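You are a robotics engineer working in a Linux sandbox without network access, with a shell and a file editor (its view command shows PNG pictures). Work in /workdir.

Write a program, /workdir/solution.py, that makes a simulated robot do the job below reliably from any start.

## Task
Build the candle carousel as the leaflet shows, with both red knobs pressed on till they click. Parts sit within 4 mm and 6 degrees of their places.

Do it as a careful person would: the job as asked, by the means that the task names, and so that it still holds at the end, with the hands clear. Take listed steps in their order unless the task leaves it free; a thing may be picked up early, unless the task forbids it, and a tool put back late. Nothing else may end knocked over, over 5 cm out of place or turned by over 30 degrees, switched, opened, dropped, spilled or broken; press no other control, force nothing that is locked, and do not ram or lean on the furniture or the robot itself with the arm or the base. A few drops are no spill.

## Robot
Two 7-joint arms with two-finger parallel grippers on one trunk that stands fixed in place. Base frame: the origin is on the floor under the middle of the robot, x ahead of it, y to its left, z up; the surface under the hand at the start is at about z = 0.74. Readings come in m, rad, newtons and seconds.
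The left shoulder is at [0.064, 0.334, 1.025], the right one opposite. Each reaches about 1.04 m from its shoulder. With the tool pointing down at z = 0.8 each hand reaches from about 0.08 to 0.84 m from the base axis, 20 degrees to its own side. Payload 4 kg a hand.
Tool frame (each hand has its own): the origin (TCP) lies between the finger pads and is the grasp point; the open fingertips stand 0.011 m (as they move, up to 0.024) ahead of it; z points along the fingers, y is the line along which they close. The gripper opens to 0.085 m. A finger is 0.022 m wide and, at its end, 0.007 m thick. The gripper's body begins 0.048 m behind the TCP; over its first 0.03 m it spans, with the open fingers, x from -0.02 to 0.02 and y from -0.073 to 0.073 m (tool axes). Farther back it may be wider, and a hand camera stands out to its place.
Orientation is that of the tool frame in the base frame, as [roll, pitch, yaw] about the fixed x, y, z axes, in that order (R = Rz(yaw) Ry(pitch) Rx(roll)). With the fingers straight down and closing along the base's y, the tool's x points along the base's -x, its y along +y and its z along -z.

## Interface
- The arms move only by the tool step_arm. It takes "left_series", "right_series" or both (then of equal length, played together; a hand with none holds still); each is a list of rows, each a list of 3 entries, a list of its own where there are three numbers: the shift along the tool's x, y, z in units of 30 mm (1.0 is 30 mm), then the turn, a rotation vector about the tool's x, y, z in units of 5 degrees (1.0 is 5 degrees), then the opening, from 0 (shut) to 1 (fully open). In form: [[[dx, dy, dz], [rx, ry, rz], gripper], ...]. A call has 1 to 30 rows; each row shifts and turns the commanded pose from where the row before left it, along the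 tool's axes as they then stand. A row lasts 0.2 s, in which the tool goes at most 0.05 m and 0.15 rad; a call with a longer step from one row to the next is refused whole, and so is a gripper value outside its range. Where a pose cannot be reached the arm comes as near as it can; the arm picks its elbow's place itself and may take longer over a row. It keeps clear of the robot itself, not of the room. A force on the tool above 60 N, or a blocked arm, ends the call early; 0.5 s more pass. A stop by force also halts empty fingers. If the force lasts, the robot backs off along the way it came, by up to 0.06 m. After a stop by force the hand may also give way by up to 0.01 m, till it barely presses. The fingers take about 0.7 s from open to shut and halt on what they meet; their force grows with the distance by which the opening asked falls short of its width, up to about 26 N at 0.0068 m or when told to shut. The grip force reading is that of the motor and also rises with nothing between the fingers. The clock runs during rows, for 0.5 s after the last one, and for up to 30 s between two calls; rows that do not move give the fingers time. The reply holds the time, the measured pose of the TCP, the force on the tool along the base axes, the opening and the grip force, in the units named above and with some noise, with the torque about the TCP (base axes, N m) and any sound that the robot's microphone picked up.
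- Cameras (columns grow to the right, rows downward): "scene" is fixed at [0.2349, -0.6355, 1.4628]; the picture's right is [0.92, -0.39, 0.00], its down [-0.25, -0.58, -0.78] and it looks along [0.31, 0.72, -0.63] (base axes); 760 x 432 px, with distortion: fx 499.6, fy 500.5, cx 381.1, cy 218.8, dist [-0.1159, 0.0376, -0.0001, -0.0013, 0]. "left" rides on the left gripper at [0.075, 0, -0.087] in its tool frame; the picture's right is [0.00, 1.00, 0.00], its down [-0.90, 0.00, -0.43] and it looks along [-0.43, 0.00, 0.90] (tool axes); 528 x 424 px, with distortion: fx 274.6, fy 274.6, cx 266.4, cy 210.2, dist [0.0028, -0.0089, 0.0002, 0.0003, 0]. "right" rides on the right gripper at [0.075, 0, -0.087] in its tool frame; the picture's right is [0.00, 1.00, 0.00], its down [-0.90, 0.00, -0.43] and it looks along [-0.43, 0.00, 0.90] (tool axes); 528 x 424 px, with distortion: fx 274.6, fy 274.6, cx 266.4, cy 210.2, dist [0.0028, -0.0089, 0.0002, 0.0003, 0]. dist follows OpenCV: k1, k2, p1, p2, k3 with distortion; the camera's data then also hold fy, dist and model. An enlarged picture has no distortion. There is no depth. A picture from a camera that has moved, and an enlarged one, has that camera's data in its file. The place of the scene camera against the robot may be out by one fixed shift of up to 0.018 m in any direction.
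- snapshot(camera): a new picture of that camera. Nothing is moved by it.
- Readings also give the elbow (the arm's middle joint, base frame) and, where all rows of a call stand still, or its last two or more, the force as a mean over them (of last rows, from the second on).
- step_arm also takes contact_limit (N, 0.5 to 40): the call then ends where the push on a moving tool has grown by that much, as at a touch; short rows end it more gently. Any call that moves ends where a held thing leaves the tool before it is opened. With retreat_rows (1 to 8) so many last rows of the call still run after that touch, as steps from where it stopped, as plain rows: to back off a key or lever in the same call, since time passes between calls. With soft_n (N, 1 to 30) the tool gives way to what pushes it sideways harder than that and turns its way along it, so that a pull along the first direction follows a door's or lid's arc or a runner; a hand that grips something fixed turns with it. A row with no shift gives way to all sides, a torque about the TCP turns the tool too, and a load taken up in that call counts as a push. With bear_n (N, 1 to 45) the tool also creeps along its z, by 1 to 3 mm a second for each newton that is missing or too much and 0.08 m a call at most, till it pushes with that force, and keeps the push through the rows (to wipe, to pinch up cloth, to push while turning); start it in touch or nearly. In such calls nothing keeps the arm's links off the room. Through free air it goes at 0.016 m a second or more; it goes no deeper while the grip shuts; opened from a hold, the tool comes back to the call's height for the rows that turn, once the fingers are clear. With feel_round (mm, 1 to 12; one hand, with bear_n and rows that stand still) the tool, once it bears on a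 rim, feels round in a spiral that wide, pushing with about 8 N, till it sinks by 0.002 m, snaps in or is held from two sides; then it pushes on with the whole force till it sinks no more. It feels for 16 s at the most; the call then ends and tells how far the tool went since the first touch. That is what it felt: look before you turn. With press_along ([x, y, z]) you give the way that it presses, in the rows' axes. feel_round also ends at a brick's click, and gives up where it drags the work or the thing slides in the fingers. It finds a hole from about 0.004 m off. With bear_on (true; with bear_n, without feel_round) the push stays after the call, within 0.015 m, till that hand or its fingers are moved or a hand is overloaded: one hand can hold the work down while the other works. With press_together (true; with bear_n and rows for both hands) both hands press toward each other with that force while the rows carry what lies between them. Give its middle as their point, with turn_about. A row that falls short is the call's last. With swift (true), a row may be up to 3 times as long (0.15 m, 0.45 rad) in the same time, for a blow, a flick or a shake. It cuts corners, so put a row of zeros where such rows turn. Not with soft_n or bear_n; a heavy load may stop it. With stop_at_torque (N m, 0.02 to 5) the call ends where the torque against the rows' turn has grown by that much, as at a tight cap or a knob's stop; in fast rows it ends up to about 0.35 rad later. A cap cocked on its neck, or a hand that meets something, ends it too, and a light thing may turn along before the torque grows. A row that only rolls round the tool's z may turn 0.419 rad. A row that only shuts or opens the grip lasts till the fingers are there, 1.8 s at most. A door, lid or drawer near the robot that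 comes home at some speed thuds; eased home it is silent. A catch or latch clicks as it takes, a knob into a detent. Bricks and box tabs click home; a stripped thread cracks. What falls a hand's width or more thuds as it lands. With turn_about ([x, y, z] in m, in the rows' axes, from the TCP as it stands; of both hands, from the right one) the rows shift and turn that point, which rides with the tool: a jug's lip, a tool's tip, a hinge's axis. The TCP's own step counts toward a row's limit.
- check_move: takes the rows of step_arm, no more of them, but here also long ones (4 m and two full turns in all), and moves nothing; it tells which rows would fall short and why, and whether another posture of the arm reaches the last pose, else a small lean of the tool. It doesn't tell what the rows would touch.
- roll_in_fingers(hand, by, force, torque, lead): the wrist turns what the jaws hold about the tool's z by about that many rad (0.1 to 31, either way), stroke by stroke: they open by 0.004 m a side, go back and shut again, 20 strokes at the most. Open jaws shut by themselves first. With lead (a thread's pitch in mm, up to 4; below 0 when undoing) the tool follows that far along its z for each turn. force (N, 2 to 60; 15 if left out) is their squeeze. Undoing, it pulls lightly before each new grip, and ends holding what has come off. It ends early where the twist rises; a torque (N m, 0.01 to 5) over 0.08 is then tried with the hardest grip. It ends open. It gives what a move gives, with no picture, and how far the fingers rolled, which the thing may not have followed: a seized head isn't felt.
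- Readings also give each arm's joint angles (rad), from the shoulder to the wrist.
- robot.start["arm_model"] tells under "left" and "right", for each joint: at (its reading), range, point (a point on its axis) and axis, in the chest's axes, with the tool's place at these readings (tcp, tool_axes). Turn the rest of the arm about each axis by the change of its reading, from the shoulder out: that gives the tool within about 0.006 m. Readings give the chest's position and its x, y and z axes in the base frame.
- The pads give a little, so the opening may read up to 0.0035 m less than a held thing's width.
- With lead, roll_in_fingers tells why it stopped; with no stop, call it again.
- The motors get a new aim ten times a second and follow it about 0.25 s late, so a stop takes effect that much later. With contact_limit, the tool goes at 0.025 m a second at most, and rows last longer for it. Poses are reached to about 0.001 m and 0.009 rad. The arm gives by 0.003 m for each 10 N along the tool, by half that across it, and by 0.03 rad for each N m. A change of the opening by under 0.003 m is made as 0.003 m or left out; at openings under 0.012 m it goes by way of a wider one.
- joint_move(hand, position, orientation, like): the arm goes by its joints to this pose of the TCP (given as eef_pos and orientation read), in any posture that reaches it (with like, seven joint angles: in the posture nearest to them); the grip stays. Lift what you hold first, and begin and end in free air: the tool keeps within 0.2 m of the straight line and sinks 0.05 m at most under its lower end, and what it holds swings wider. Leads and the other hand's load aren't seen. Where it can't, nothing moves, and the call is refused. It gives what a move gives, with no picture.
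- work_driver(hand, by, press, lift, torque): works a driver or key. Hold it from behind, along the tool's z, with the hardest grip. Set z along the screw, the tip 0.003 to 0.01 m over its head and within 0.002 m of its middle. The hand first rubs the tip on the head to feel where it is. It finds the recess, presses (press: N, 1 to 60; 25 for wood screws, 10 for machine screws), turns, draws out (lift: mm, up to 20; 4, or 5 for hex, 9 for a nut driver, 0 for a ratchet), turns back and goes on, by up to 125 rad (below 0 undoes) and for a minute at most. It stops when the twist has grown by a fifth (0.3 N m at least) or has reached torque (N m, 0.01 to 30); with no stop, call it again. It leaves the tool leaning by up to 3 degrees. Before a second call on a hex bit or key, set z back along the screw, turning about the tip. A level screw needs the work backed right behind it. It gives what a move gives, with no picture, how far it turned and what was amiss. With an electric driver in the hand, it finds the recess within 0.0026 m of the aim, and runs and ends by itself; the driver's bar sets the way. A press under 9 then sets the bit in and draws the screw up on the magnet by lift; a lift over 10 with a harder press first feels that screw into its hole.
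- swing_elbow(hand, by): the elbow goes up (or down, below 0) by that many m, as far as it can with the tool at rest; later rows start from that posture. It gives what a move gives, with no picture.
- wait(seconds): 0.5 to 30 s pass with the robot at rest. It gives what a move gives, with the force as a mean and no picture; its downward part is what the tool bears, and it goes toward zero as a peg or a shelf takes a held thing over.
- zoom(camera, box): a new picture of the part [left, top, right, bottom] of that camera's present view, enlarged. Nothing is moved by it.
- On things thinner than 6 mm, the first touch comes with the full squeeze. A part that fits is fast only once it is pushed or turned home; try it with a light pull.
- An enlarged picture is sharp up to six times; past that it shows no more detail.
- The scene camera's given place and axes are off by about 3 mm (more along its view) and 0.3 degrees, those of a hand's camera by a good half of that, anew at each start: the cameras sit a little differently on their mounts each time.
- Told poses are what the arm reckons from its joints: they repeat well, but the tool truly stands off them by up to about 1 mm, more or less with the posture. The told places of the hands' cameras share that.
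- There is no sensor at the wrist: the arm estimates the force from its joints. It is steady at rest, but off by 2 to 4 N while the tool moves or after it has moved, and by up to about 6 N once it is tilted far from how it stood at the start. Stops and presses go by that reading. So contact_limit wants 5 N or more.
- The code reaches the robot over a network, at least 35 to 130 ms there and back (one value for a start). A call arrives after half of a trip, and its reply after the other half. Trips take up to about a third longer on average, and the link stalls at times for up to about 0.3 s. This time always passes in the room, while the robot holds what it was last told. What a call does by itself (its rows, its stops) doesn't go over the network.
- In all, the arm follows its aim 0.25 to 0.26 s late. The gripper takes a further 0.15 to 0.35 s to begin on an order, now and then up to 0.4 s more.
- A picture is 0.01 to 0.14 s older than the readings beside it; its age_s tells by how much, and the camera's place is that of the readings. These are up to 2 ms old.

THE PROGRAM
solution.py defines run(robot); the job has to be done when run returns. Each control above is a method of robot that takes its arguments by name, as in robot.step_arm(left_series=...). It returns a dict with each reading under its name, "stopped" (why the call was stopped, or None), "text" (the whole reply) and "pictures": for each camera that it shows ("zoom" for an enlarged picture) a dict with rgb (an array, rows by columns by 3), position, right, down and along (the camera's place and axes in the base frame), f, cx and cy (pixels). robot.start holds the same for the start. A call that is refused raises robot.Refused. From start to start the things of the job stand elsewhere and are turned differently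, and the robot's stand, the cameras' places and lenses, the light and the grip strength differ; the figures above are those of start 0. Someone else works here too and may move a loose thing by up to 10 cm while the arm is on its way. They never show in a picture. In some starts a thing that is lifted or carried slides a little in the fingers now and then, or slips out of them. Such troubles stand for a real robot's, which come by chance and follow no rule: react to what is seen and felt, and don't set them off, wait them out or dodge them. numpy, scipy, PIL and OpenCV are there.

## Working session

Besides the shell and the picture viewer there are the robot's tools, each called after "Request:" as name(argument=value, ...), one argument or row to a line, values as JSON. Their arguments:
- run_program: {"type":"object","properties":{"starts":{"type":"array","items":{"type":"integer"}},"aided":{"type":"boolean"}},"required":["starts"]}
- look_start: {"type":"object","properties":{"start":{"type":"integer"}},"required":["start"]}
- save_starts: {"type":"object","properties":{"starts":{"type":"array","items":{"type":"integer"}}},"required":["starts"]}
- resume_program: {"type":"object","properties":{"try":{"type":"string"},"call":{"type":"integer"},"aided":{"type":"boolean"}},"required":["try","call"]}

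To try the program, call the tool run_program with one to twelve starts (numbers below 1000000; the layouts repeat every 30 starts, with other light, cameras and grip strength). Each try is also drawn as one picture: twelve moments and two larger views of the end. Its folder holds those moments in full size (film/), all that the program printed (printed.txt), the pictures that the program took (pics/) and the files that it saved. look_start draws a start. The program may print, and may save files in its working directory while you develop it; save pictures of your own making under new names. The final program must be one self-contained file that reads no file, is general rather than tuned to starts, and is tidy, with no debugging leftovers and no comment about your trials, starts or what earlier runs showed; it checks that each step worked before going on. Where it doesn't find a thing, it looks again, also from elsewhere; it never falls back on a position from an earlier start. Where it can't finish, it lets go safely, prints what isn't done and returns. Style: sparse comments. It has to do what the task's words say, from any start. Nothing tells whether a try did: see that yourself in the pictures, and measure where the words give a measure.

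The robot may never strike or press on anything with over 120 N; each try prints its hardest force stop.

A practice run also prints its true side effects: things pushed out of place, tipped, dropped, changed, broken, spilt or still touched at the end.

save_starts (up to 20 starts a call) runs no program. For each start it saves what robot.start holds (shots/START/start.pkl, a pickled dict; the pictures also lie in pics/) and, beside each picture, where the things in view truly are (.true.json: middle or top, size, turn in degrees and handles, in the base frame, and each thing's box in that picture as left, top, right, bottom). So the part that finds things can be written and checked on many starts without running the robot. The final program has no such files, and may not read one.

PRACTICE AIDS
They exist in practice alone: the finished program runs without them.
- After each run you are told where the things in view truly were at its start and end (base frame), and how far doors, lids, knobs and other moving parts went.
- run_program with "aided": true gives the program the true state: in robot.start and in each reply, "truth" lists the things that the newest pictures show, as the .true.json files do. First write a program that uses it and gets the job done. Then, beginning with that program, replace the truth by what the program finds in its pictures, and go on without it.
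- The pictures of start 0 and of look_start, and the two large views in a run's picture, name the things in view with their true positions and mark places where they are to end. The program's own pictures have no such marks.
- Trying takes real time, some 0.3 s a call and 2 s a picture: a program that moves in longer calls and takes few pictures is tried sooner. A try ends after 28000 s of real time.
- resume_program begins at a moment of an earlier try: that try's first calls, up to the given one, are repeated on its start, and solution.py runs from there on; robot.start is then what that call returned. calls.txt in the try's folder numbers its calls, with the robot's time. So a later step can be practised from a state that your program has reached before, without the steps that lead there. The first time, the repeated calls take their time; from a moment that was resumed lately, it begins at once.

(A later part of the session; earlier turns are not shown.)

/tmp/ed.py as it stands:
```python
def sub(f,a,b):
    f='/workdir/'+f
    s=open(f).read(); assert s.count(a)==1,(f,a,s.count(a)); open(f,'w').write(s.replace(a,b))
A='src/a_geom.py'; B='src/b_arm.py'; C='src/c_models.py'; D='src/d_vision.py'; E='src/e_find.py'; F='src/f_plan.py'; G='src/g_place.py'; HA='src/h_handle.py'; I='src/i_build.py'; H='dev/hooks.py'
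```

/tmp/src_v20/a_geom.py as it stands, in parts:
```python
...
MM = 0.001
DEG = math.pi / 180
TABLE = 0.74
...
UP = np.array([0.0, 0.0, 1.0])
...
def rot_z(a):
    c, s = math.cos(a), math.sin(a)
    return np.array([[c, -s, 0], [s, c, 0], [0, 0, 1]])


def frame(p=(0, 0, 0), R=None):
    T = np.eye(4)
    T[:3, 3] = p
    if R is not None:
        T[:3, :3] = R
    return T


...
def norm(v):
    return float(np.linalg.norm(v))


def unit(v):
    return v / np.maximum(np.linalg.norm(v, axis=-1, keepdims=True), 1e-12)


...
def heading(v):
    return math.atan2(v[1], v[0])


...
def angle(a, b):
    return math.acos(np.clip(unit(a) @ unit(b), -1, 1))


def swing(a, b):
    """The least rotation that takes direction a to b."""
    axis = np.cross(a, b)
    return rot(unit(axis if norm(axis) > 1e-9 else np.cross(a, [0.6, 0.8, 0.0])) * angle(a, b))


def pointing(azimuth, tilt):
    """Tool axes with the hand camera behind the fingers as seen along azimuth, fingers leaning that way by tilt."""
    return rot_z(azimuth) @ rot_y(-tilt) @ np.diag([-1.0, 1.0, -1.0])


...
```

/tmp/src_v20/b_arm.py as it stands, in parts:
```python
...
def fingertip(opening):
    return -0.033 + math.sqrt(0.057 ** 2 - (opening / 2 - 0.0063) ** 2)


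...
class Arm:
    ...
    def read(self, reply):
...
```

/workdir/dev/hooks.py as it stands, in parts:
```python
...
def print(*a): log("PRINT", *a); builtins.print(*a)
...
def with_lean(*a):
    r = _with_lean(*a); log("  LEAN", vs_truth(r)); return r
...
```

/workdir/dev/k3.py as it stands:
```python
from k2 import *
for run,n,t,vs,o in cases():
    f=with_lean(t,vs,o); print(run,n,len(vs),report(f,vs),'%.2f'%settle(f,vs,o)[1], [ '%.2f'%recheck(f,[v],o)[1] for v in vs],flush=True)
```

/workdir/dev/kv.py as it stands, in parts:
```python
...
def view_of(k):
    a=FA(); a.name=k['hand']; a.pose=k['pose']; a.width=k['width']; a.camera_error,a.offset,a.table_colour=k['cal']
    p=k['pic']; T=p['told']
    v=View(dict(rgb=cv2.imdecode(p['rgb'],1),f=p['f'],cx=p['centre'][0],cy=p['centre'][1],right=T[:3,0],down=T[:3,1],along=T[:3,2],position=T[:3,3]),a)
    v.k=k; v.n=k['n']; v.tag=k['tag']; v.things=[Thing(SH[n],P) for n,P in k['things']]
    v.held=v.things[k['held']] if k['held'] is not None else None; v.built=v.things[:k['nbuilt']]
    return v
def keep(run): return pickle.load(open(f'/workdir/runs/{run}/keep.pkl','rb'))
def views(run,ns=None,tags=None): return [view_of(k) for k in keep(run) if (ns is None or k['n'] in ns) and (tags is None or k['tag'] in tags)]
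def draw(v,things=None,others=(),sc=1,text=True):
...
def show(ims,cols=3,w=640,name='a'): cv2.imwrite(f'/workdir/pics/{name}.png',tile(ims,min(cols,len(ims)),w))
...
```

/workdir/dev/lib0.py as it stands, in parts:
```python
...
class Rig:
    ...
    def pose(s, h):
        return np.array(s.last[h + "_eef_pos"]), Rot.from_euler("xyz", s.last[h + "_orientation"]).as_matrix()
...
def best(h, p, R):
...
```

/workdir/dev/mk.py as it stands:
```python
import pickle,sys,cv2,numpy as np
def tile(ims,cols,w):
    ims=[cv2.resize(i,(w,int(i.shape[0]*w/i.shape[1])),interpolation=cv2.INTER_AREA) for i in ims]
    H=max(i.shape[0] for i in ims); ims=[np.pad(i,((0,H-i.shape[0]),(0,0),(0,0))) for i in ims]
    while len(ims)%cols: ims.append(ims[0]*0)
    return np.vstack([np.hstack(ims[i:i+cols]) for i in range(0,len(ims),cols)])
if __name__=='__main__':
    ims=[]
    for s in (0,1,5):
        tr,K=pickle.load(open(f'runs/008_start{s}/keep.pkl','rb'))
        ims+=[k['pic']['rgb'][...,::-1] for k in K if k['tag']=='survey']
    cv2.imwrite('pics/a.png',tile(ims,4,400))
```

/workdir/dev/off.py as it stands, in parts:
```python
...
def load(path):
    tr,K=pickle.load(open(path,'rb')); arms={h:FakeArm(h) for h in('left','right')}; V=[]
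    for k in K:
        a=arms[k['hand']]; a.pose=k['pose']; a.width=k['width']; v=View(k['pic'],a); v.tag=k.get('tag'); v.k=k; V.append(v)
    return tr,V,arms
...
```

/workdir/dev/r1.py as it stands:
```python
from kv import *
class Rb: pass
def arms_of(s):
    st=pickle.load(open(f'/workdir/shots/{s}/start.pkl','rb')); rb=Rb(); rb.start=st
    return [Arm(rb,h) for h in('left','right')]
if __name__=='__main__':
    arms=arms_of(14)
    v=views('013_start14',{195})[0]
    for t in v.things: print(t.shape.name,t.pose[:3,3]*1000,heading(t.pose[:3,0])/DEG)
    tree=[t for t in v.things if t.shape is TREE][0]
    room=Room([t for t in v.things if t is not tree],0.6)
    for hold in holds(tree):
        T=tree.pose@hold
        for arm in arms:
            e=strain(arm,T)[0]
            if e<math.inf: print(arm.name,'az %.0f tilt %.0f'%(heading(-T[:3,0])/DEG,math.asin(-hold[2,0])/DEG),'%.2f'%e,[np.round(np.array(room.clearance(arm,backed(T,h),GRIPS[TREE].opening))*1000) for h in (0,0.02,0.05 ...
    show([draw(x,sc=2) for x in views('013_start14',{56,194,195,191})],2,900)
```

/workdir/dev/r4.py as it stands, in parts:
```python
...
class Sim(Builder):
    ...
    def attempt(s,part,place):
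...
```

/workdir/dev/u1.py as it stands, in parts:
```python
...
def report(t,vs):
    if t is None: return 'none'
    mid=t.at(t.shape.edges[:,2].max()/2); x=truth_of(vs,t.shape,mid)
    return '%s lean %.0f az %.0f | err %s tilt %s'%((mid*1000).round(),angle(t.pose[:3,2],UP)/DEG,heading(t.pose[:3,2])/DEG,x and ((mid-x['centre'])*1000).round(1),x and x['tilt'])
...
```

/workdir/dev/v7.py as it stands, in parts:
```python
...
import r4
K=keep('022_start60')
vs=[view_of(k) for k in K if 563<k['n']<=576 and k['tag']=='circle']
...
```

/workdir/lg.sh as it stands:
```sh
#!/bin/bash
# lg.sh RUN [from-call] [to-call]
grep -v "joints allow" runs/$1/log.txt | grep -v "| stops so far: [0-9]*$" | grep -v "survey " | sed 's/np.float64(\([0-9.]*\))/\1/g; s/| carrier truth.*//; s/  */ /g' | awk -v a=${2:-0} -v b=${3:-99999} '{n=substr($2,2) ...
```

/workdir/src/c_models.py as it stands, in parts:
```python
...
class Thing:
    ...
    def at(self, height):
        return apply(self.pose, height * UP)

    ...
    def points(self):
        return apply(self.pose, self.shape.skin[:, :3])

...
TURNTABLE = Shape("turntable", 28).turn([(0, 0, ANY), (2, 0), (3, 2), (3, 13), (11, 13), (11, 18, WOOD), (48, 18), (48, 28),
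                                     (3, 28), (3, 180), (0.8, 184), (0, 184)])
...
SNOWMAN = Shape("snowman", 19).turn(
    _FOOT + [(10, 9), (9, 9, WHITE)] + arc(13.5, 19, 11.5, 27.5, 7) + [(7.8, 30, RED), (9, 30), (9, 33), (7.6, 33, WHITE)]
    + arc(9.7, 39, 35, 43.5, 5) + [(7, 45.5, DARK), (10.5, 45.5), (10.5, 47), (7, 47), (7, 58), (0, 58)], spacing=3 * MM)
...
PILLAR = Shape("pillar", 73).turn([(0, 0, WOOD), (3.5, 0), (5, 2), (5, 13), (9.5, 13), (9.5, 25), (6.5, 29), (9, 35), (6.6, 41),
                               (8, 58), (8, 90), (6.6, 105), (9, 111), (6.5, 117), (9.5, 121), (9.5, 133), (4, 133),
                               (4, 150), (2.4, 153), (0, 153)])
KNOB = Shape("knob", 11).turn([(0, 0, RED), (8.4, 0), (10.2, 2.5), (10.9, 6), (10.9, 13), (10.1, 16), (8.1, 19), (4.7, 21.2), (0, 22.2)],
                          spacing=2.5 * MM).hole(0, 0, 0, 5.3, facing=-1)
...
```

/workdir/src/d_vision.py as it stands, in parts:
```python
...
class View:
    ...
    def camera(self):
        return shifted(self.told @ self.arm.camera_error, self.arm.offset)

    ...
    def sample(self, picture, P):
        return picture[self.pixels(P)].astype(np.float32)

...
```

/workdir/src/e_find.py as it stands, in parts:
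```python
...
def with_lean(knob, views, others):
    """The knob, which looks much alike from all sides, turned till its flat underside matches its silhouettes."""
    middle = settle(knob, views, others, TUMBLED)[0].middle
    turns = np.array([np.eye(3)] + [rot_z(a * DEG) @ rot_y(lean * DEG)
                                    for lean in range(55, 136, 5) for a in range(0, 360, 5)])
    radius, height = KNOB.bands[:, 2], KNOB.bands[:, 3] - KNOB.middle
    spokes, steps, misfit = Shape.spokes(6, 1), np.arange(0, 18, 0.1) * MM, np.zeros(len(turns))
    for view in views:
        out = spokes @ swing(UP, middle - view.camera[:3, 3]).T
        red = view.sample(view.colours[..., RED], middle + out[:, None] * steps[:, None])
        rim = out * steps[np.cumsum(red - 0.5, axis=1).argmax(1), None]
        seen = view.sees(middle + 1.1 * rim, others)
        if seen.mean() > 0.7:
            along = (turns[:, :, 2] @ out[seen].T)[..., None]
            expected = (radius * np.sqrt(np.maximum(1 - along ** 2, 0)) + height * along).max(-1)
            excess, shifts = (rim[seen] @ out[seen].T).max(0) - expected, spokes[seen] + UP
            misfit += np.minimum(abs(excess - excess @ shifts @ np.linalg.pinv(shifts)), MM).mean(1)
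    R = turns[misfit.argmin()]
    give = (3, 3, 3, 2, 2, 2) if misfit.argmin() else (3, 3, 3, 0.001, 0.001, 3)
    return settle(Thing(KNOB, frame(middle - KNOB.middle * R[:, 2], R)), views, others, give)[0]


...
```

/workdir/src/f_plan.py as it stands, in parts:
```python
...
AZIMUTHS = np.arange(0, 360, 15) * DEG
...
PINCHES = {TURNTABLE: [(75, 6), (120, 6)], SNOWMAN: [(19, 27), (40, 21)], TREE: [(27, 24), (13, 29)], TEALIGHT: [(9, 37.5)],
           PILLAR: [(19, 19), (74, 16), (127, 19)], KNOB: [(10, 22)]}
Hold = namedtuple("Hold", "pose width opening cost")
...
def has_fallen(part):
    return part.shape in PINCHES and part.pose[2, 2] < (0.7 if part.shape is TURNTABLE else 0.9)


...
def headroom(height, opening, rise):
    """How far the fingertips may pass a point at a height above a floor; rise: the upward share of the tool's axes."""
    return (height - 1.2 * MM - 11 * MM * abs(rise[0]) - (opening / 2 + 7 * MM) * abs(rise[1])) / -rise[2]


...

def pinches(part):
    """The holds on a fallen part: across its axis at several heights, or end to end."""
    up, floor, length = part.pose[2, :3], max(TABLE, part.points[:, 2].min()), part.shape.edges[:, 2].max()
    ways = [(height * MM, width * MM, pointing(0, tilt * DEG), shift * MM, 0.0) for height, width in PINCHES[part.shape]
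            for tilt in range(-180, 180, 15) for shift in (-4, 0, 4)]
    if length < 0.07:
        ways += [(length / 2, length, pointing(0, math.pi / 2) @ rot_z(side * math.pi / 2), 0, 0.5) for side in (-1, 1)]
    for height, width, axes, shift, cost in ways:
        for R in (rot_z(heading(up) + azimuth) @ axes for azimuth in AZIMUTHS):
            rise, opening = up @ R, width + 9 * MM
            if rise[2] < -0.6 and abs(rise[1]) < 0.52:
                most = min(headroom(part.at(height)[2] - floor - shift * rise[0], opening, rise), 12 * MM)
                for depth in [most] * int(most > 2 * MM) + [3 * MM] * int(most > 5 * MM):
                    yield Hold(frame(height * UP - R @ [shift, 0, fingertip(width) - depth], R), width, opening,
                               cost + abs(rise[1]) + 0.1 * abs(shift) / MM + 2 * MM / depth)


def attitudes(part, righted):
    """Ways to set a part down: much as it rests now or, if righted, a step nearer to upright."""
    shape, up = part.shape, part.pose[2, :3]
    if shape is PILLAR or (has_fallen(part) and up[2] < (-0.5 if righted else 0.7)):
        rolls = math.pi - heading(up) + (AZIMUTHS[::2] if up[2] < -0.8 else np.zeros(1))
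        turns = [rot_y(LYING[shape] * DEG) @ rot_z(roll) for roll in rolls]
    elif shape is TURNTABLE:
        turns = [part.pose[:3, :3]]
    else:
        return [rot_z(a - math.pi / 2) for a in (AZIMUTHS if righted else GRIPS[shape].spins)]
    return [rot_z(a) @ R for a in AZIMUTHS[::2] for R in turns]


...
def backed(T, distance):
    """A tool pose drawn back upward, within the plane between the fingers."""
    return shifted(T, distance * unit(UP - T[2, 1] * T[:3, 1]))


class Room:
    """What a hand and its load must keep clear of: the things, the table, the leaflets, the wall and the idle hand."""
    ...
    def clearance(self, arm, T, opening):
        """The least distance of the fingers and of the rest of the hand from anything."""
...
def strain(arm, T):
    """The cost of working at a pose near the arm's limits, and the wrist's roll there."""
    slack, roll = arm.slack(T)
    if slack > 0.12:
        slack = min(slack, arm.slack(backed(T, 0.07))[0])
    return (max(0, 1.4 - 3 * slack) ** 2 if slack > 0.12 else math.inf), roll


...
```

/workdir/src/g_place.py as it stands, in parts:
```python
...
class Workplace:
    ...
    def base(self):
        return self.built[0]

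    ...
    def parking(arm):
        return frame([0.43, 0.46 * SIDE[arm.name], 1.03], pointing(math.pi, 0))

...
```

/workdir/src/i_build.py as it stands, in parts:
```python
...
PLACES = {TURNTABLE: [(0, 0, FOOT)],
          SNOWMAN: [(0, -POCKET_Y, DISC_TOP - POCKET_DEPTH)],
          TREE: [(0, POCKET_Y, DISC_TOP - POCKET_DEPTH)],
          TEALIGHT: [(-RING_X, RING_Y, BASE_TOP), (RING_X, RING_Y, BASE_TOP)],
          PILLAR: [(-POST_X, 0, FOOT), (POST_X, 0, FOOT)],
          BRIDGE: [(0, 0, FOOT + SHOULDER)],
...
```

```bash
cd /workdir; W=200 ./lg.sh 026_start63 | grep -v -E "cal |  ! |creep False" | awk '/SEATED tealight/{n++} n>=2' | head -14| cut -c1-190; echo; W=200 ./lg.sh 026_start62 | grep -E "DROP|SURVEY|locate|RELAY|PRINT|built check|END|plan bridge" | head -24 | cut -c1-190; echo;  W=200 ./lg.sh 026_start66 | grep -v -E "cal |  ! |creep False|built check" | awk '/knob had to be righted/{f=1} f' | grep -v "plan knob None" | head -50 | cut -c1-170
```

```text
 474.6 #245 SEATED tealight
 474.6 #245 SPUN 0 truth d[ 1.1 -0.2 -1. ] tilt 0.0/0 yaw -85/-85
 474.6 #245 plan pillar right tilt -0 cost 0.04 goal 0 w19 cpu 0.1
 474.6 #245 plan pillar right tilt 35 cost 0.32 goal 6 w19 cpu 0.1
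 489.5 #251 confirm pillar 0.94 moved [ 0.4 0.6 -0. ] 0.0 deg truth d[ 2.2 -0.3 0.5] tilt 0.0/0 yaw -0/-89
 496.4 #255 jaws 0.0 -> 18.3 grip 28.8 dF [-0.1 0. 0.1]
 505.6 #259 reply step_arm fake drop | heard: thud, thud / FAKE left the tool
 505.6 #259 ! drive the pillar has slipped out of the fingers 
 505.6 #259 ! lower the pillar has slipped out of the fingers 
 505.6 #259 ! seat the pillar has slipped out of the fingers 
 505.6 #259 PRINT the pillar has slipped out of the fingers; going at it again
 553.0 #290 read_spin 0.85 truth d[ 1.1 -0.1 -0.9] tilt 0.0/0 yaw -85/-85
 553.0 #290 locate pillar 13 sure 0.02 (array([626.7, 50.5, 813. ]), 'truth d[-61.3 321.5 -8.5] tilt 0.0/0 yaw -0/-89')
 608.8 #303 locate pillar 18 sure 0.07 (array([596.2, 60.7, 781.7]), 'truth d[-89.8 329.5 -45.2] tilt 123.1/0 yaw 118/-89')

 0.0 #0 DROPS ['bridge', 'knob']
 113.8 #55 SURVEY changed: [] views 18
 475.4 #251 plan bridge left tilt -0 cost 0.00 goal 0 w22 cpu 0.0
 475.4 #251 plan bridge left tilt -0 cost 0.07 goal 1 w22 cpu 0.0
 496.4 #263 DROP near 72 mm, height 51
 500.5 #264 PRINT the bridge has slipped out of the fingers; going at it again
 554.3 #299 locate bridge 13 sure 0.42 (array([566.2, 173.5, 783.4]), 'truth d[-1.6 3.2 -0.5] tilt 14.3/14 yaw -133/-133')
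 609.9 #312 locate bridge 18 sure 0.41 (array([566.2, 173.5, 783.6]), 'truth d[-1.6 3.2 -0.3] tilt 14.3/14 yaw -133/-133')
 609.9 #312 built check turntable 0.89 [-0.1 0.3 0. ]
 609.9 #312 built check snowman 0.30 [ 1.8 0.1 -4.4]
 609.9 #312 locate snowman 13 sure 0.27 (array([610.8, 144.3, 789.8]), 'truth d[-1.1 2.4 -0.1] tilt 25.2/26 yaw -172/-90')
 675.2 #328 locate snowman 18 sure 0.29 (array([610.7, 144.3, 789.9]), 'truth d[-1.1 2.3 -0.1] tilt 25.3/26 yaw -172/-90')
 675.2 #328 built check tree 0.73 [0.3 0.2 0.7]
 675.2 #328 built check tealight 0.82 [-0.7 -0.3 0.3]
 675.2 #328 built check tealight 0.80 [ 0. 0.4 -0.2]
 675.2 #328 built check pillar 0.85 [ 0. -0.5 -0.1]
 675.2 #328 built check pillar 0.86 [-0.1 -0.2 -0.1]
 675.2 #328 SURVEY changed: [('snowman', '[602.9 142.2 772.7] 25')] views 75
 697.8 #331 PRINT there is no way to take hold of the snowman; going at it again
 777.8 #365 built check turntable 0.91 [-0.1 0.2 0. ]
 777.8 #365 built check tree 0.71 [ 0.3 -0. 0.6]
 777.8 #365 built check tealight 0.84 [-0.7 -0.2 0.2]
 777.8 #365 built check tealight 0.82 [-0.1 0.7 0.1]
 777.8 #365 built check pillar 0.82 [ 0. -0.5 -0.3]

1234.7 #603 PRINT the knob had to be righted; going at it again
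1234.7 #603 SPUN 0 truth d[-2.4 -3.3 -1.1] tilt 0.0/0 yaw -92/88
1255.3 #614 ! drive the left hand finds no free way 
1264.5 #618 LEAN truth d[-2.6 -2.9 -0.4] tilt 0.0/0 yaw -0/-45
1264.5 #618 plan knob left tilt -0 cost 0.00 goal 0 w22 cpu 0.0
1264.5 #618 plan knob left tilt -0 cost 0.01 goal 6 w22 cpu 0.1
1273.9 #621 confirm knob 0.95 moved [-0. -0.1 -0. ] 0.0 deg truth d[-2.7 -3.1 -0.4] tilt 0.0/0 yaw 0/-45
1279.8 #625 jaws 0.0 -> 22.0 grip 44.1 dF [0. 0.1 0. ]
1286.0 #629 measure knob [0.92, 0.92, 0.87] in hand [ 0.1 -0.1 0. ] [-0.2 -0.1 -0. ] carrier [-0.3 -0.9 1. ] -0.1 off seat [ 1.1 0.7 30.7] truth d[-2.4 -3.6 -0.8] tilt 0.
1287.7 #631 measure knob [0.93, 0.93, 0.91] in hand [ 0.3 -0.3 -0.4] [-0.1 0.3 -0. ] carrier [ 0.2 0.2 -0.1] -0.0 off seat [ 0.2 0.1 17. ] truth d[-2.1 -4. -0.5] tilt 0.5
1292.4 #634 jaws 35.0 -> 35.0 grip 0.0 dF [ 0.9 -0.1 -0.2]
1295.5 #637 confirm knob 0.95 moved [-0.1 -0. 2.2] 0.2 deg truth d[-2.4 -4.2 1.7] tilt 0.2/0 yaw -2/-51
1295.5 #637 SEATED knob
1306.8 #646 reply step_arm | heard: snap
1308.1 #647 press True [-0.2 0. -1.1] [0.6 1.8 3.4] trace ['[ 0. -0.1 -0.1] 5N', '[ 0.2 -0.1 -0.3] 7N', '[ 0.2 0.1 -0.5] 9N', '[ 0.8 0. -1.3] 10N', '[-0.2 0. -1.1] 3N']
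1310.3 #648 SPUN 0 truth d[-2.5 -4.1 -0.2] tilt 0.0/0 yaw -92/88
1323.0 #652 STRAIGHTENED right [-1.2 0.8 -1.7 1.6 0.8 1.6 -0.5] [-0. 0.2 -0. 1.5 0. 1.4 -0. ]
1353.5 #670 LEAN truth d[-1.9 -2.4 -0.1] tilt 0.0/0 yaw 0/150
1353.5 #670 plan knob right tilt -0 cost 0.00 goal 0 w22 cpu 0.0
1353.5 #670 plan knob right tilt -0 cost 0.00 goal 8 w22 cpu 0.1
1360.7 #673 confirm knob 0.95 moved [ 0.1 -0.1 -0. ] 0.0 deg truth d[-1.8 -2.6 -0.1] tilt 0.0/0 yaw -0/150
1366.6 #677 jaws 0.0 -> 22.0 grip 43.6 dF [ 0.1 -0.1 0.4]
1372.3 #680 reply step_arm stopped in row 10 (right hand): the held thing left the tool; the commanded | heard: thud
1372.3 #680 ! drive the knob has slipped out of the fingers 
1372.3 #680 ! lower the knob has slipped out of the fingers 
1372.3 #680 ! seat the knob has slipped out of the fingers 
1372.3 #680 PRINT the knob has slipped out of the fingers; going at it again
1376.1 #681 reply step_arm fake drop | FAKE left the tool
1376.1 #681 ! drive the right hand was stopped: fake drop 
1376.1 #681 PRINT the right hand was stopped: fake drop; going at it again
1419.2 #710 read_spin 0.77 truth d[-2.3 -3.3 -1.2] tilt 0.0/0 yaw -92/88
1419.2 #710 locate knob 13 sure 0.57 (array([737.6, -72.1, 751. ]), 'truth d[-2.6 -3.4 1.2] tilt 127.0/126 yaw -3/110')
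1464.7 #728 locate knob 19 sure 0.59 (array([738.1, -72.1, 750.5]), 'truth d[-2.1 -3.4 0.7] tilt 126.2/126 yaw 13/110')
1464.7 #728 SURVEY changed: [] views 175
1464.7 #728 SPUN 0 truth d[-2.3 -3.3 -1.2] tilt 0.0/0 yaw -92/88
1505.8 #744 LEAN truth d[-2.1 -3.4 0.8] tilt 125.7/126 yaw -115/110
1505.8 #744 plan block None cpu 0.3
1505.8 #744 plan block right tilt -0 cost 0.91 goal 0 w60 cpu 0.3
1505.8 #744 plan block right tilt -0 cost 0.46 goal 0 w60 cpu 0.1
1505.8 #744 plan block right tilt -0 cost 0.46 goal 0 w60 cpu 0.1
1505.8 #744 plan block right tilt -0 cost 0.45 goal 0 w60 cpu 0.1
1505.8 #744 plan block right tilt -0 cost 0.46 goal 0 w60 cpu 0.1
1505.8 #744 plan block right tilt -0 cost 0.46 goal 0 w60 cpu 0.1
1505.8 #744 plan block right tilt -0 cost 0.91 goal 0 w60 cpu 0.3
1505.8 #744 plan block None cpu 0.2
1505.8 #744 SLIDE False
1505.8 #744 PRINT there is no way to take hold of the knob; going at it again
1556.3 #776 read_spin 0.79 truth d[-2.5 -3.3 -1.1] tilt 0.0/0 yaw -92/88
1556.3 #776 SURVEY changed: [] views 194
1556.3 #776 SPUN 0 truth d[-2.5 -3.3 -1.1] tilt 0.0/0 yaw -92/88
```

```bash
cd /workdir && python3 - <<'E'
import sys; sys.path.insert(0,'dev')
from kv import *
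ims=[]
for run in ('026_start62','026_start66'):
    K=[k for k in keep(run) if k['tag']=='circle'][-5:]
    for k in (K[0],K[2],K[3]): ims.append(draw(view_of(k),sc=2))
show(ims,3,640)
E
```

```text
(no output)
```

View /workdir/pics/a.png

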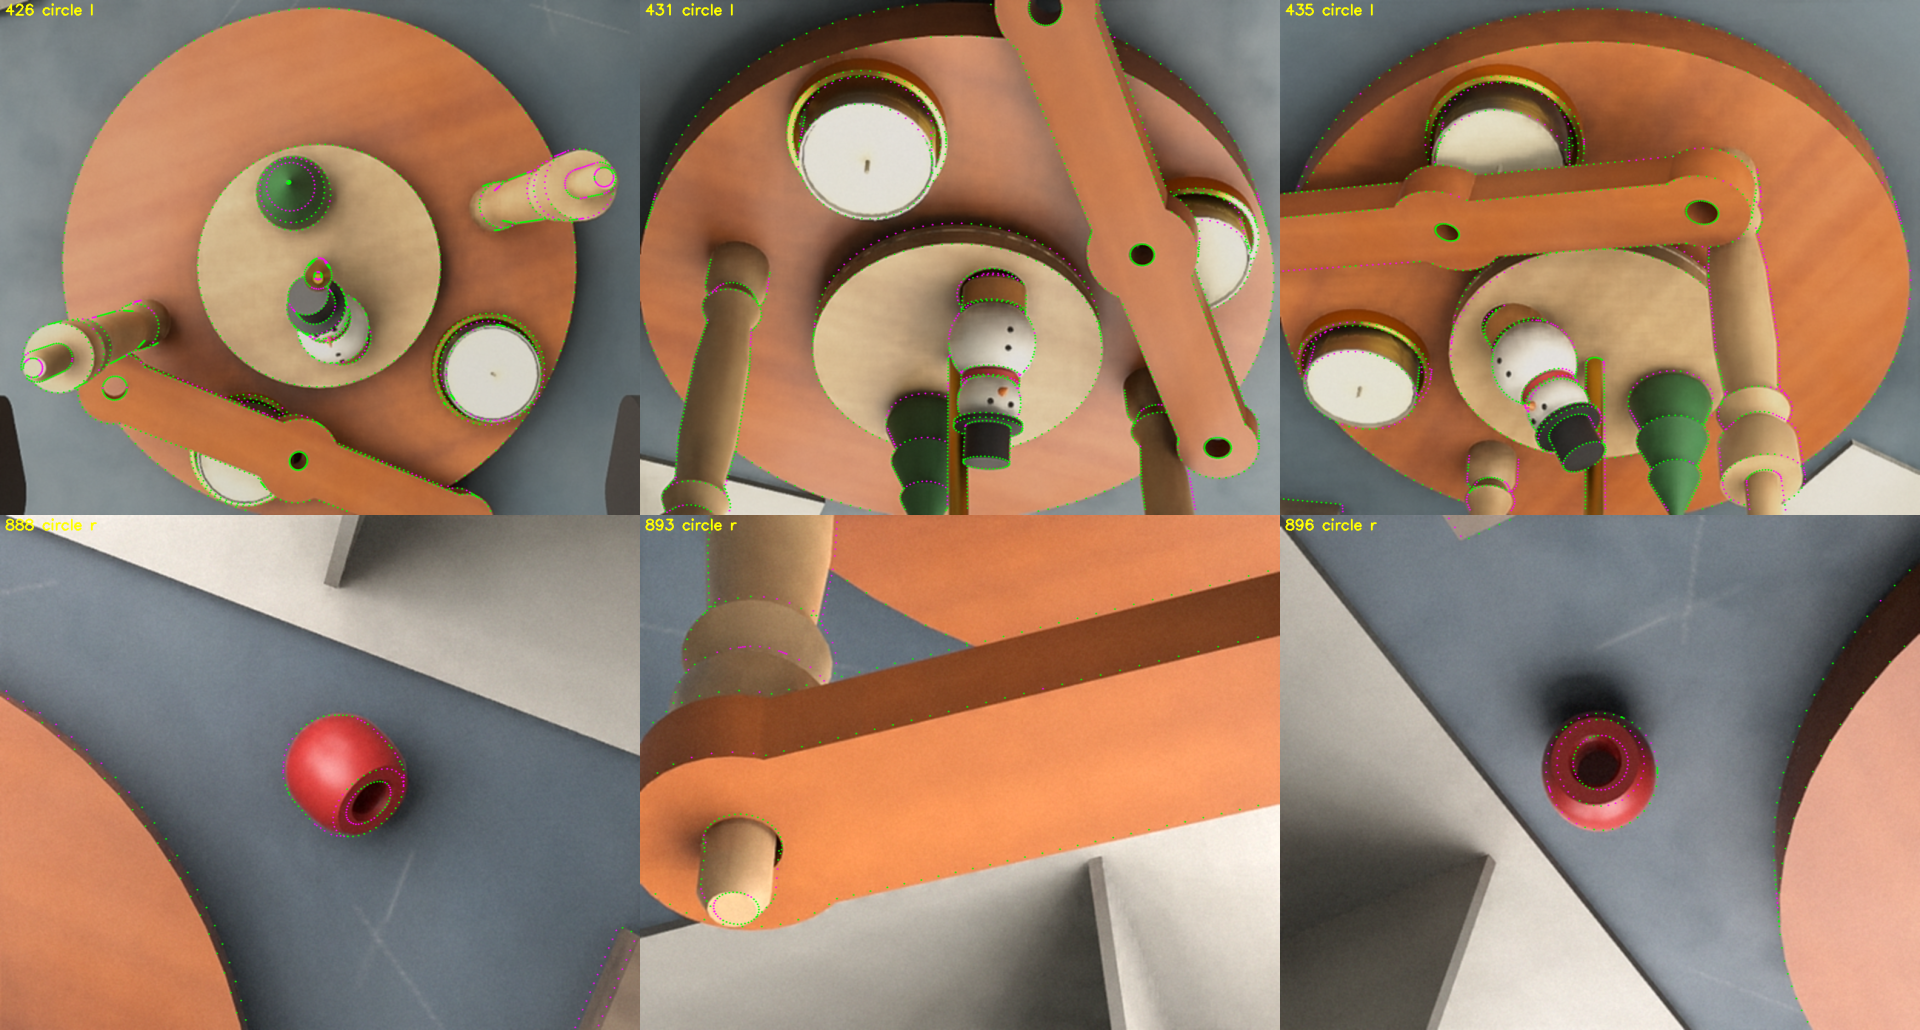

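```bash
cd /workdir && PYTHONPATH=/tmp python3 - <<'E'
from ed import *
sub(F,'(0.7 if part.shape is TURNTABLE else 0.9)','(0.7 if part.shape is TURNTABLE else 0.95)')
sub(F,'''    for height, width, axes, shift, cost in ways:''','''    if part.shape is KNOB:
        ways += [(length / 2, 24 * MM, pointing(0, tilt * DEG) @ rot_z(skew * DEG), 0, 3.0)
                 for tilt in range(-180, 180, 15) for skew in (-150, -120, -60, -30, 30, 60, 120, 150)]
    for height, width, axes, shift, cost in ways:''')
sub(F,'across its axis at several heights, or end to end."""','across its axis at several heights, end to end or, on a knob, aslant."""')
sub(E,'for lean in range(55, 136, 5)','for lean in range(55, 181, 5)')
sub(E,'''            misfit += np.minimum(abs(excess - excess @ shifts @ np.linalg.pinv(shifts)), MM).mean(1)
''','''            misfit += np.minimum(abs(excess - excess @ shifts @ np.linalg.pinv(shifts)), MM).mean(1)
            hole, skin = (view.sample(view.rgb[..., 0], P) for P in (middle - KNOB.middle * turns[..., 2], middle + 0.8 * rim))
            misfit += 0.3 * MM * (turns[..., 2] @ sight > 0.7) * (hole / (np.median(skin) + 1) - 0.6)
''')
sub(E,'''        out = spokes @ swing(UP, middle - view.camera[:3, 3]).T
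''','''        sight = unit(middle - view.camera[:3, 3])
        out = spokes @ swing(UP, sight).T
''')
sub(E,'turned till its flat underside matches its silhouettes."""','turned till its silhouettes and its dark hole match the views."""')
E
cat > dev/r9.py <<'E'
from u1 import *
from r4 import arms_of,Sim
for run,sh,near in (('026_start62',SNOWMAN,[.6,.14,.8]),('026_start66',KNOB,[.74,-.07,.75]),('022_start60',KNOB,[.617,.253,.77]),('025_start49',SNOWMAN,[.6,0,.8])):
    K=[k for k in keep(run) if k['tag']=='circle'][-6:]; vs=[view_of(k) for k in K]; v=vs[-1]; things=v.things; arms=arms_of(0)
    part=min([t for t in things if t.shape is sh],key=lambda t:norm(t.middle-near))
    if sh is KNOB: part.pose=with_lean(part,vs,[t for t in things if t is not part]).pose
    S=Sim(arms,v.built,things[len(v.built):],0.75); t0=time.time()
    for a in arms: a.commanded=S.parking(a)
    place=min(map(frame,PLACES[sh]),key=lambda T:norm((S.base.pose@T)[:3,3]-near))
    print(run,report(part,vs),S.attempt(part,place),S.log,'%.0fs'%(time.time()-t0),flush=True)
E
cd dev; OMP_NUM_THREADS=1 python3 r9.py & OMP_NUM_THREADS=1 python3 k3.py | cut -c1-100 | awk '{print $1,$2,$7,$8,$9,$10,$(NF-2),$(NF-1)}' | paste - - - ; wait
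```

```text
026_start62 [615. 145. 798.] lean 25 az 14 | err [-1.   2.2 -0.6] tilt 26 ok ['up l 35>60 h50 w21 c0.7', 'seat l 35>35 h35 w27 c0.0'] 15s
026_start66 [738. -73. 751.] lean 126 az 66 | err [-2.1 -3.5  1. ] tilt 126 FAIL there is no way to take hold of the knob [] 2s
022_start60 [617. 253. 771.] lean 109 az 30 | err [-2.3  1.4  0.8] tilt 108 FAIL there is no way to take hold of the knob [] 18s
025_start49 [624.  26. 787.] lean 95 az -28 | err [ 2.1  0.4 -0. ] tilt 95 ok ['lay l 30>30 h29 w58 c1.4', 'up l 30>60 h48 w21 c0.3', 'seat l 35>35 h35 w27 c0.0'] 24s
022_start60 459 lean 0 az -149 0.67 ['0.93',	022_start60 531 lean 109 az 31 0.72 ['0.92',	022_start60 576 lean 108 az 30 0.75 ['0.86',
022_start60 626 lean 110 az 31 0.65 ['0.69',	022_start60 670 lean 110 az 32 0.66 ['0.84',	022_start60 733 lean 108 az 31 0.74 ['0.95',
022_start60 796 lean 108 az 30 0.65 ['0.95',	022_start60 846 lean 110 az 32 0.65 ['0.87',	022_start60 893 lean 109 az 30 0.71 ['0.86',
024_start67 298 751.] lean 0 az 0.90 ['0.95',	024_start67 350 751.] lean 0 az 0.94 ['0.95',	024_start69 290 750.] lean 0 az 0.98 ['0.95',
024_start69 337 750.] lean 0 az 0.95 ['0.95',	024_start71 338 751.] lean 0 az 0.96 ['0.95',	024_start74 435 751.] lean 0 az 0.97 ['0.95',
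024_start74 490 750.] lean 0 az 0.90 ['0.94',	025_start47 390 751.] lean 0 az 0.94 ['0.95',	025_start47 463 lean 82 az -103 0.87 ['0.96',
025_start47 534 lean 82 az -104 0.91 ['0.96',	025_start47 556 lean 82 az -103 0.84 ['0.96',	025_start47 575 lean 82 az -103 0.94 ['0.96',
025_start47 641 lean 82 az -103 0.89 ['0.96',	025_start47 708 lean 91 az -105 0.91 ['0.97',	026_start61 513 751.] lean 0 az 0.88 ['0.95',
026_start61 561 751.] lean 0 az 0.87 ['0.95',	026_start64 637 750.] lean 0 az 0.84 ['0.95',	026_start64 687 750.] lean 0 az 0.94 ['0.89',
026_start64 766 lean 126 az -64 0.92 ['0.90',	026_start64 809 750.] lean 126 az 126 0.91	026_start64 847 lean 82 az -30 0.88 ['0.96',
026_start64 885 750.] lean 0 az 0.95 ['0.95',	026_start66 468 751.] lean 0 az 0.93 ['0.95',	026_start66 546 lean 82 az 178 0.92 ['0.97',
026_start66 581 lean 82 az 177 0.96 ['0.95',	026_start66 618 lean 0 az -141 0.95 ['0.95',	026_start66 670 751.] lean 0 az 0.89 ['0.95',
026_start66 744 lean 126 az 66 0.88 ['0.50',	026_start66 796 lean 126 az 66 0.93 ['0.50',	026_start66 848 lean 125 az 66 0.90 ['0.50',
026_start66 902 lean 126 az 66 0.92 ['0.50',		
```

```bash
cd /workdir && cat > dev/r10.py <<'E'
from u1 import *
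from r4 import arms_of,Sim
run,sh,near='026_start66',KNOB,[.74,-.07,.75]
K=[k for k in keep(run) if k['tag']=='circle'][-6:]; vs=[view_of(k) for k in K]; v=vs[-1]; things=v.things; arms=arms_of(0)
f=min([t for t in things if t.shape is sh],key=lambda t:norm(t.middle-near)); others=[t for t in things if t is not f]
room=Room(others,0.75); best=[]
for h in pinches(f):
    for arm in arms:
        T=f.pose@h.pose
        if strain(arm,T)[0]<math.inf:
            c=[room.clearance(arm,backed(T,z),h.opening) for z in (0,0.02,0.05,0.09,0.2)]
            best.append((round(min(min(a,b-0.004) for a,b in c)*1000,1),arm.name,round(h.cost,1),round(angle(-T[:3,2],UP)/DEG),round(heading(T[:3,2])/DEG),round(heading(T[:3,1])/DEG),(np.array(c)*1000).round(0).tolist()))
print(len(best))
for b in sorted(best,reverse=True)[:8]: print(b)
E
cd dev; OMP_NUM_THREADS=1 python3 r10.py; cd ..; python3 - <<'E'
import json,glob
for f in sorted(glob.glob('shots/*/pics/*scene*.true.json'))[:20]:
    d=json.load(open(f)); d=d if isinstance(d,list) else d.get('things',d)
    print(f.split('/')[1],[(x['name'][:3],x['centre'],x.get('size'),x['yaw']) for x in d if 'leaflet' in x['name']])
E
```

```text
232
(np.float64(1.8), 'right', np.float64(3.6), 30, 33, 118, [[2.0, 10.0], [14.0, 9.0], [15.0, 11.0], [14.0, 14.0], [11.0, 11.0]])
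(np.float64(1.8), 'right', np.float64(3.6), 30, 33, 118, [[2.0, 10.0], [14.0, 9.0], [15.0, 11.0], [14.0, 14.0], [11.0, 11.0]])
(np.float64(-7.7), 'right', np.float64(3.5), 26, -34, -129, [[2.0, -4.0], [9.0, -3.0], [9.0, -2.0], [11.0, -1.0], [13.0, 13.0]])
(np.float64(-7.7), 'right', np.float64(3.5), 26, -34, -129, [[2.0, -4.0], [9.0, -3.0], [9.0, -2.0], [11.0, -1.0], [13.0, 13.0]])
(np.float64(-7.7), 'left', np.float64(3.5), 26, -34, -129, [[2.0, -4.0], [9.0, -3.0], [9.0, -2.0], [11.0, -1.0], [13.0, 13.0]])
(np.float64(-7.7), 'left', np.float64(3.5), 26, -34, -129, [[2.0, -4.0], [9.0, -3.0], [9.0, -2.0], [11.0, -1.0], [13.0, 13.0]])
(np.float64(-11.2), 'right', np.float64(3.7), 25, 46, 135, [[3.0, -7.0], [3.0, -7.0], [3.0, -7.0], [3.0, -7.0], [3.0, 7.0]])
(np.float64(-11.2), 'right', np.float64(3.7), 25, 46, 135, [[3.0, -7.0], [3.0, -7.0], [3.0, -7.0], [3.0, -7.0], [3.0, 7.0]])
0 []
1 [('car', [0.866, 0.206, 0.873], [0.42, 0.193, 0.265], -90.0)]
10 [('box', [0.861, -0.18, 0.873], [0.42, 0.193, 0.265], 90.0), ('car', [0.873, 0.259, 0.873], [0.42, 0.193, 0.265], -92.0)]
11 [('car', [0.879, 0.28, 0.873], [0.42, 0.193, 0.265], -90.0)]
12 [('car', [0.879, 0.291, 0.873], [0.42, 0.193, 0.265], -89.0)]
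13 [('box', [0.861, -0.13, 0.873], [0.42, 0.193, 0.265], 90.0)]
14 [('box', [0.861, -0.23, 0.873], [0.42, 0.193, 0.265], 90.0)]
15 [('box', [0.861, -0.08, 0.873], [0.42, 0.193, 0.265], 90.0)]
16 [('car', [0.879, 0.185, 0.873], [0.42, 0.193, 0.265], -91.0)]
17 []
18 [('car', [0.884, 0.228, 0.873], [0.42, 0.193, 0.265], -92.0)]
19 [('car', [0.887, 0.268, 0.873], [0.42, 0.193, 0.265], -90.0)]
2 [('box', [0.861, -0.08, 0.873], [0.42, 0.193, 0.265], 90.0), ('car', [0.879, 0.38, 0.873], [0.42, 0.193, 0.265], -90.0)]
3 [('car', [0.887, 0.323, 0.873], [0.42, 0.193, 0.265], -89.0)]
4 [('box', [0.861, -0.13, 0.873], [0.42, 0.193, 0.265], 90.0), ('car', [0.874, 0.349, 0.873], [0.42, 0.193, 0.265], -91.0)]
5 []
6 [('car', [0.888, 0.264, 0.873], [0.42, 0.193, 0.265], -91.0)]
7 [('car', [0.879, 0.209, 0.873], [0.42, 0.193, 0.265], -89.0), ('box', [0.861, -0.28, 0.873], [0.42, 0.193, 0.265], 90.0)]
8 [('box', [0.861, -0.13, 0.873], [0.42, 0.193, 0.265], 90.0), ('car', [0.889, 0.323, 0.873], [0.42, 0.193, 0.265], -91.0)]
9 [('car', [0.877, 0.199, 0.873], [0.42, 0.193, 0.265], -90.0)]
```

```bash
cd /workdir && python3 - <<'E'
s=open('src/f_plan.py').read()
a=s.index('def pinches('); b=s.index('def attitudes(')
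s=s[:a]+'''def pinches(part):
    """The holds on a fallen part: across its axis at several heights, end to end or, on a knob, from any side."""
    up, floor, length = part.pose[2, :3], max(TABLE, part.points[:, 2].min()), part.shape.edges[:, 2].max()
    azimuths = heading(up) + AZIMUTHS
    ways = [(height * MM, width * MM, pointing(azimuth, tilt * DEG), shift * MM, 0.0) for height, width in PINCHES[part.shape]
            for tilt in range(-180, 180, 15) for shift in (-4, 0, 4) for azimuth in azimuths]
    if length < 0.07:
        ways += [(length / 2, length, pointing(azimuth, math.pi / 2) @ rot_z(side * math.pi / 2), 0, 0.5)
                 for side in (-1, 1) for azimuth in azimuths]
    if part.shape is KNOB:
        ways += [(length / 2, 24 * MM, part.pose[:3, :3].T @ pointing(azimuth * DEG, tilt * DEG), 0, 3.0)
                 for tilt in range(-50, 51, 5) for azimuth in range(0, 360, 10)]
    for height, width, R, shift, cost in ways:
        rise, opening = up @ R, width + 9 * MM
        if rise[2] < -0.6 and abs(rise[1]) < 0.52:
            most = min(headroom(part.at(height)[2] - floor - shift * rise[0], opening, rise), 12 * MM)
            for depth in [most] * int(most > 2 * MM) + [3 * MM] * int(most > 5 * MM):
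                yield Hold(frame(height * UP - R @ [shift, 0, fingertip(width) - depth], R), width, opening,
                           cost + abs(rise[1]) + 0.1 * abs(shift) / MM + 2 * MM / depth)


'''+s[b:]
open('src/f_plan.py','w').write(s)
E
cd dev; OMP_NUM_THREADS=1 python3 r9.py & OMP_NUM_THREADS=1 python3 r10.py; wait; cat r5.py r7.py | cut -c1-220
```

```text
809
(np.float64(1.6), 'right', np.float64(3.8), 50, 50, -40, [[2.0, 8.0], [11.0, 8.0], [12.0, 8.0], [12.0, 8.0], [12.0, 8.0]])
(np.float64(0.7), 'right', np.float64(3.7), 25, 30, 120, [[4.0, 5.0], [13.0, 9.0], [13.0, 11.0], [13.0, 11.0], [13.0, 12.0]])
(np.float64(0.7), 'right', np.float64(3.7), 20, 30, 120, [[5.0, 5.0], [10.0, 5.0], [10.0, 5.0], [10.0, 5.0], [10.0, 13.0]])
(np.float64(0.7), 'right', np.float64(3.3), 25, 30, 120, [[2.0, 5.0], [11.0, 9.0], [12.0, 9.0], [12.0, 9.0], [12.0, 9.0]])
(np.float64(0.1), 'right', np.float64(3.3), 20, 30, 120, [[2.0, 4.0], [9.0, 4.0], [9.0, 4.0], [9.0, 4.0], [9.0, 9.0]])
(np.float64(-0.1), 'right', np.float64(3.7), 30, 30, 120, [[4.0, 9.0], [12.0, 6.0], [16.0, 4.0], [16.0, 16.0], [16.0, 16.0]])
(np.float64(-0.1), 'right', np.float64(3.4), 30, 30, 120, [[2.0, 9.0], [11.0, 8.0], [15.0, 4.0], [15.0, 15.0], [15.0, 15.0]])
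(np.float64(-0.1), 'left', np.float64(3.7), 30, 30, 120, [[4.0, 9.0], [12.0, 6.0], [16.0, 4.0], [16.0, 16.0], [16.0, 16.0]])
026_start62 [615. 145. 798.] lean 25 az 14 | err [-1.   2.2 -0.6] tilt 26 ok ['up l 35>60 h50 w21 c0.7', 'seat l 35>35 h35 w27 c0.0'] 17s
026_start66 [738. -73. 751.] lean 126 az 66 | err [-2.1 -3.5  1. ] tilt 126 FAIL there is no way to take hold of the knob [] 9s
022_start60 [617. 253. 771.] lean 109 az 30 | err [-2.3  1.4  0.8] tilt 108 FAIL there is no way to take hold of the knob [] 96s
025_start49 [624.  26. 787.] lean 95 az -28 | err [ 2.1  0.4 -0. ] tilt 95 ok ['lay l 30>30 h29 w58 c1.4', 'up l 30>60 h48 w21 c0.3', 'seat l 35>35 h35 w27 c0.0'] 22s
from r4 import *
import q1
def stage(s,upto):
    arms,things=q1.layout(s); things=[Thing(SH[t.shape.name],t.pose) for t in things]
    base=[t for t in things if t.shape is BASE][0]
    if not any(t.shape is TURNTABLE for t in things): return None,None
    S=Sim(arms_of(s),[base],[t for t in things if t is not base],max(0.62,max(t.points[:,1].max() for t in things)+0.04))
    for sh,pl in PLACES.items():
        if sh is upto: return S,pl
        for p in pl:
            if S.parts(sh): t=S.parts(sh)[0]; t.pose=base.pose@frame(np.array(p)+(sh in FIGURES)*FOOT*UP); S.loose.remove(t); S.built.append(t)
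def case(seed,it):
    rng=np.random.default_rng([seed,it])
    sh,lean=[(PILLAR,90),(TURNTABLE,107),(TREE,103),(SNOWMAN,95),(KNOB,rng.uniform(75,110)),(KNOB,170),(TEALIGHT,90),(KNOB,0)][it%8]
    on=(it//8)%2
    s=int(rng.integers(20)); S,pl=stage(s,sh)
    if not S or not S.parts(sh) or not S.parts(BLOCK): return
    p=S.parts(sh)[0]; o=p.pose[:3,3].copy(); tree=S.room(p,*([S.base] if on else [])).tree
    for _ in range(2999):
        T=resting(sh,lean*DEG,rng.uniform(0,6.3)); c=o+rng.uniform()*(S.base.middle-o)+rng.normal(size=3)*0.05
        if on: c=S.base.middle+level(rng.uniform(0,6.3))*rng.uniform(0.0,0.095); T=shifted(T,BASE_TOP*UP)
        p.pose=shifted(T,(c-apply(T,sh.middle*UP))*[1,1,0]); Q=p.points
        d=tree.query(Q)[0].min()
        if on and d>0.003 and Q[:,0].max()<0.77 and (sh is not TURNTABLE or norm((p.at(0.02)-S.base.middle)[:2])<0.09): break
        if not on and d>0.004 and Q[:,0].min()>0.4 and Q[:,0].max()<0.76 and norm((p.middle-S.base.middle)[:2])>0.11 and (abs(apply(inverse(S.parts(BLOCK)[0].pose),p.middle))[:2]>[.115,.03]).any(): break
    else: return
    return S,p,frame(pl[int(rng.integers(len(pl)))]),'%d %s %.0f %s s%d %s az%.0f gap%.0f'%(it,sh.name,lean,'ON' if on else 'table',s,(p.middle*1000).round(),heading(p.pose[:3,2])/DEG,d*1000)
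if __name__=='__main__':
    its=eval(sys.argv[2]); 
    for it in (range(its) if isinstance(its,int) else its):
        c=case(int(sys.argv[1]),it)
        if c:
            S,p,place,text=c; t0=time.time(); r=S.attempt(p,place)
            print(text,r,S.log[:5],'%.0fs'%(time.time()-t0),flush=True)
from r5 import *
import kv
_r=Room.route
def route(self,arm,goal,lowest,load=None):
    try: return _r(self,arm,goal,lowest,load)
    except Trouble:
        s=arm.commanded
        print('NOWAY',arm.name,'load' if load is not None else 'empty',s[:3,3]*1000,s[:3,2],'->',goal[:3,3]*1000,goal[:3,2],'rolls %.2f %.2f'%(arm.slack(s)[1],arm.slack(goal)[1]))
        for height in (lowest,lowest+0.1,1.12):
            U,Dn=([T]+[arm.within_reach(shifted(T,sh*max(0,height-T[2,3])*UP)) for sh in (.5,1)] for T in (s,goal)); A,B=U[-1],Dn[-1]; print([T[:3,3]*1000 for T in Dn], self.leeway(arm,goal,load))
            for nm,path in (('up',path_through(U,0.02,0.1)),('down',path_through(Dn,0.02,0.1)),('across',arm.sweep(A,B))):
                print('   %.2f'%height,nm,np.array([arm.slack(T)[0] for T in path]).min().round(2),(np.array([self.leeway(arm,T,load) for T in path])*1000).round())
        raise SystemExit
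Room.route=route
for seed,it in eval(sys.argv[1]):
    S,p,place,text=case(seed,it)
    try: print(text,S.attempt(p,place),S.log)
    except SystemExit: print(text,S.log)
```

```bash
cd /workdir && PYTHONPATH=/tmp python3 - <<'E'
from ed import *
sub(F,'''    if shape is PILLAR or (has_fallen(part) and up[2] < (-0.5 if righted else 0.7)):''','''    if (shape is KNOB and not righted) or (shape is TURNTABLE and not has_fallen(part)):
        turns = [part.pose[:3, :3]]
    elif shape is PILLAR or (has_fallen(part) and up[2] < (-0.5 if righted else 0.7)):''')
sub(F,'''    elif shape is TURNTABLE:
        turns = [part.pose[:3, :3]]
    else:''','''    else:''')
E
cd dev; sed -i "s/,('022_start60',KNOB,\[.617,.253,.77\])//" r9.py; OMP_NUM_THREADS=1 python3 r9.py;  (OMP_NUM_THREADS=1 timeout 500 python3 r5.py 11 48 > /tmp/r5a.txt & OMP_NUM_THREADS=1 timeout 500 python3 r5.py 12 48 > /tmp/r5b.txt; wait); cat /tmp/r5a.txt /tmp/r5b.txt | grep -c " ok "; cat /tmp/r5a.txt /tmp/r5b.txt | grep -v " ok " | cut -c1-200
```

```text
026_start62 [615. 145. 798.] lean 25 az 14 | err [-1.   2.2 -0.6] tilt 26 ok ['up l 35>60 h50 w21 c0.7', 'seat l 35>35 h35 w27 c0.0'] 15s
026_start66 [738. -73. 751.] lean 126 az 66 | err [-2.1 -3.5  1. ] tilt 126 ok ['lay r 25>25 h-4 w24 c3.4', 'lay r 21>15 h6 w22 c0.3', 'lay r 0>0 h10 w22 c0.2', 'up r 30>60 h24 w22 c1.2', 'seat r 0>0 h26 w22 c0.0'] 18s
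025_start49 [624.  26. 787.] lean 95 az -28 | err [ 2.1  0.4 -0. ] tilt 95 ok ['lay l 30>30 h29 w58 c1.4', 'up l 30>60 h48 w21 c0.3', 'seat l 35>35 h35 w27 c0.0'] 22s
68
8 pillar 90 ON s12 [706.  50. 770.] az-66 gap9 FAIL there is no way to take hold of the pillar [] 9s
10 tree 103 ON s3 [691. 106. 773.] az89 gap8 FAIL there is no way to take hold of the tree [] 15s
12 knob 79 ON s6 [702. -31. 772.] az23 gap29 FAIL the right hand finds no free way ['NOWAY', 'NOWAY', 'NOWAY', 'NOWAY', 'NOWAY'] 64s
15 knob 0 ON s3 [648. 187. 771.] az0 gap12 FAIL there is no way to take hold of the knob [] 20s
23 knob 0 table s11 [748. -35. 751.] az0 gap16 FAIL there is no way to take hold of the knob [] 9s
28 knob 96 ON s9 [662.  33. 771.] az37 gap14 FAIL there is no way to take hold of the knob [] 115s
31 knob 0 ON s3 [704.  65. 771.] az0 gap33 FAIL there is no way to take hold of the knob [] 16s
44 knob 75 ON s13 [696. 109. 772.] az48 gap9 FAIL there is no way to take hold of the knob [] 103s
46 tealight 90 ON s10 [722.  35. 779.] az97 gap24 FAIL there is no way to take hold of the tealight [] 11s
12 knob 94 ON s18 [682. -13. 771.] az-95 gap9 FAIL there is no way to take hold of the knob [] 107s
13 knob 170 ON s2 [674.  86. 771.] az157 gap7 FAIL there is no way to take hold of the knob [] 116s
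15 knob 0 ON s19 [671. -33. 771.] az0 gap23 FAIL there is no way to take hold of the knob [] 17s
27 snowman 95 ON s9 [722. -36. 773.] az-172 gap6 FAIL there is no way to take hold of the snowman [] 10s
28 knob 75 ON s11 [668. -28. 772.] az-124 gap12 FAIL there is no way to take hold of the knob [] 128s
31 knob 0 ON s11 [677. -19. 771.] az0 gap11 FAIL there is no way to take hold of the knob [] 20s
33 turntable 107 table s7 [ 654. -551.  787.] az65 gap9 FAIL there is no way to take hold of the turntable [] 2s
```

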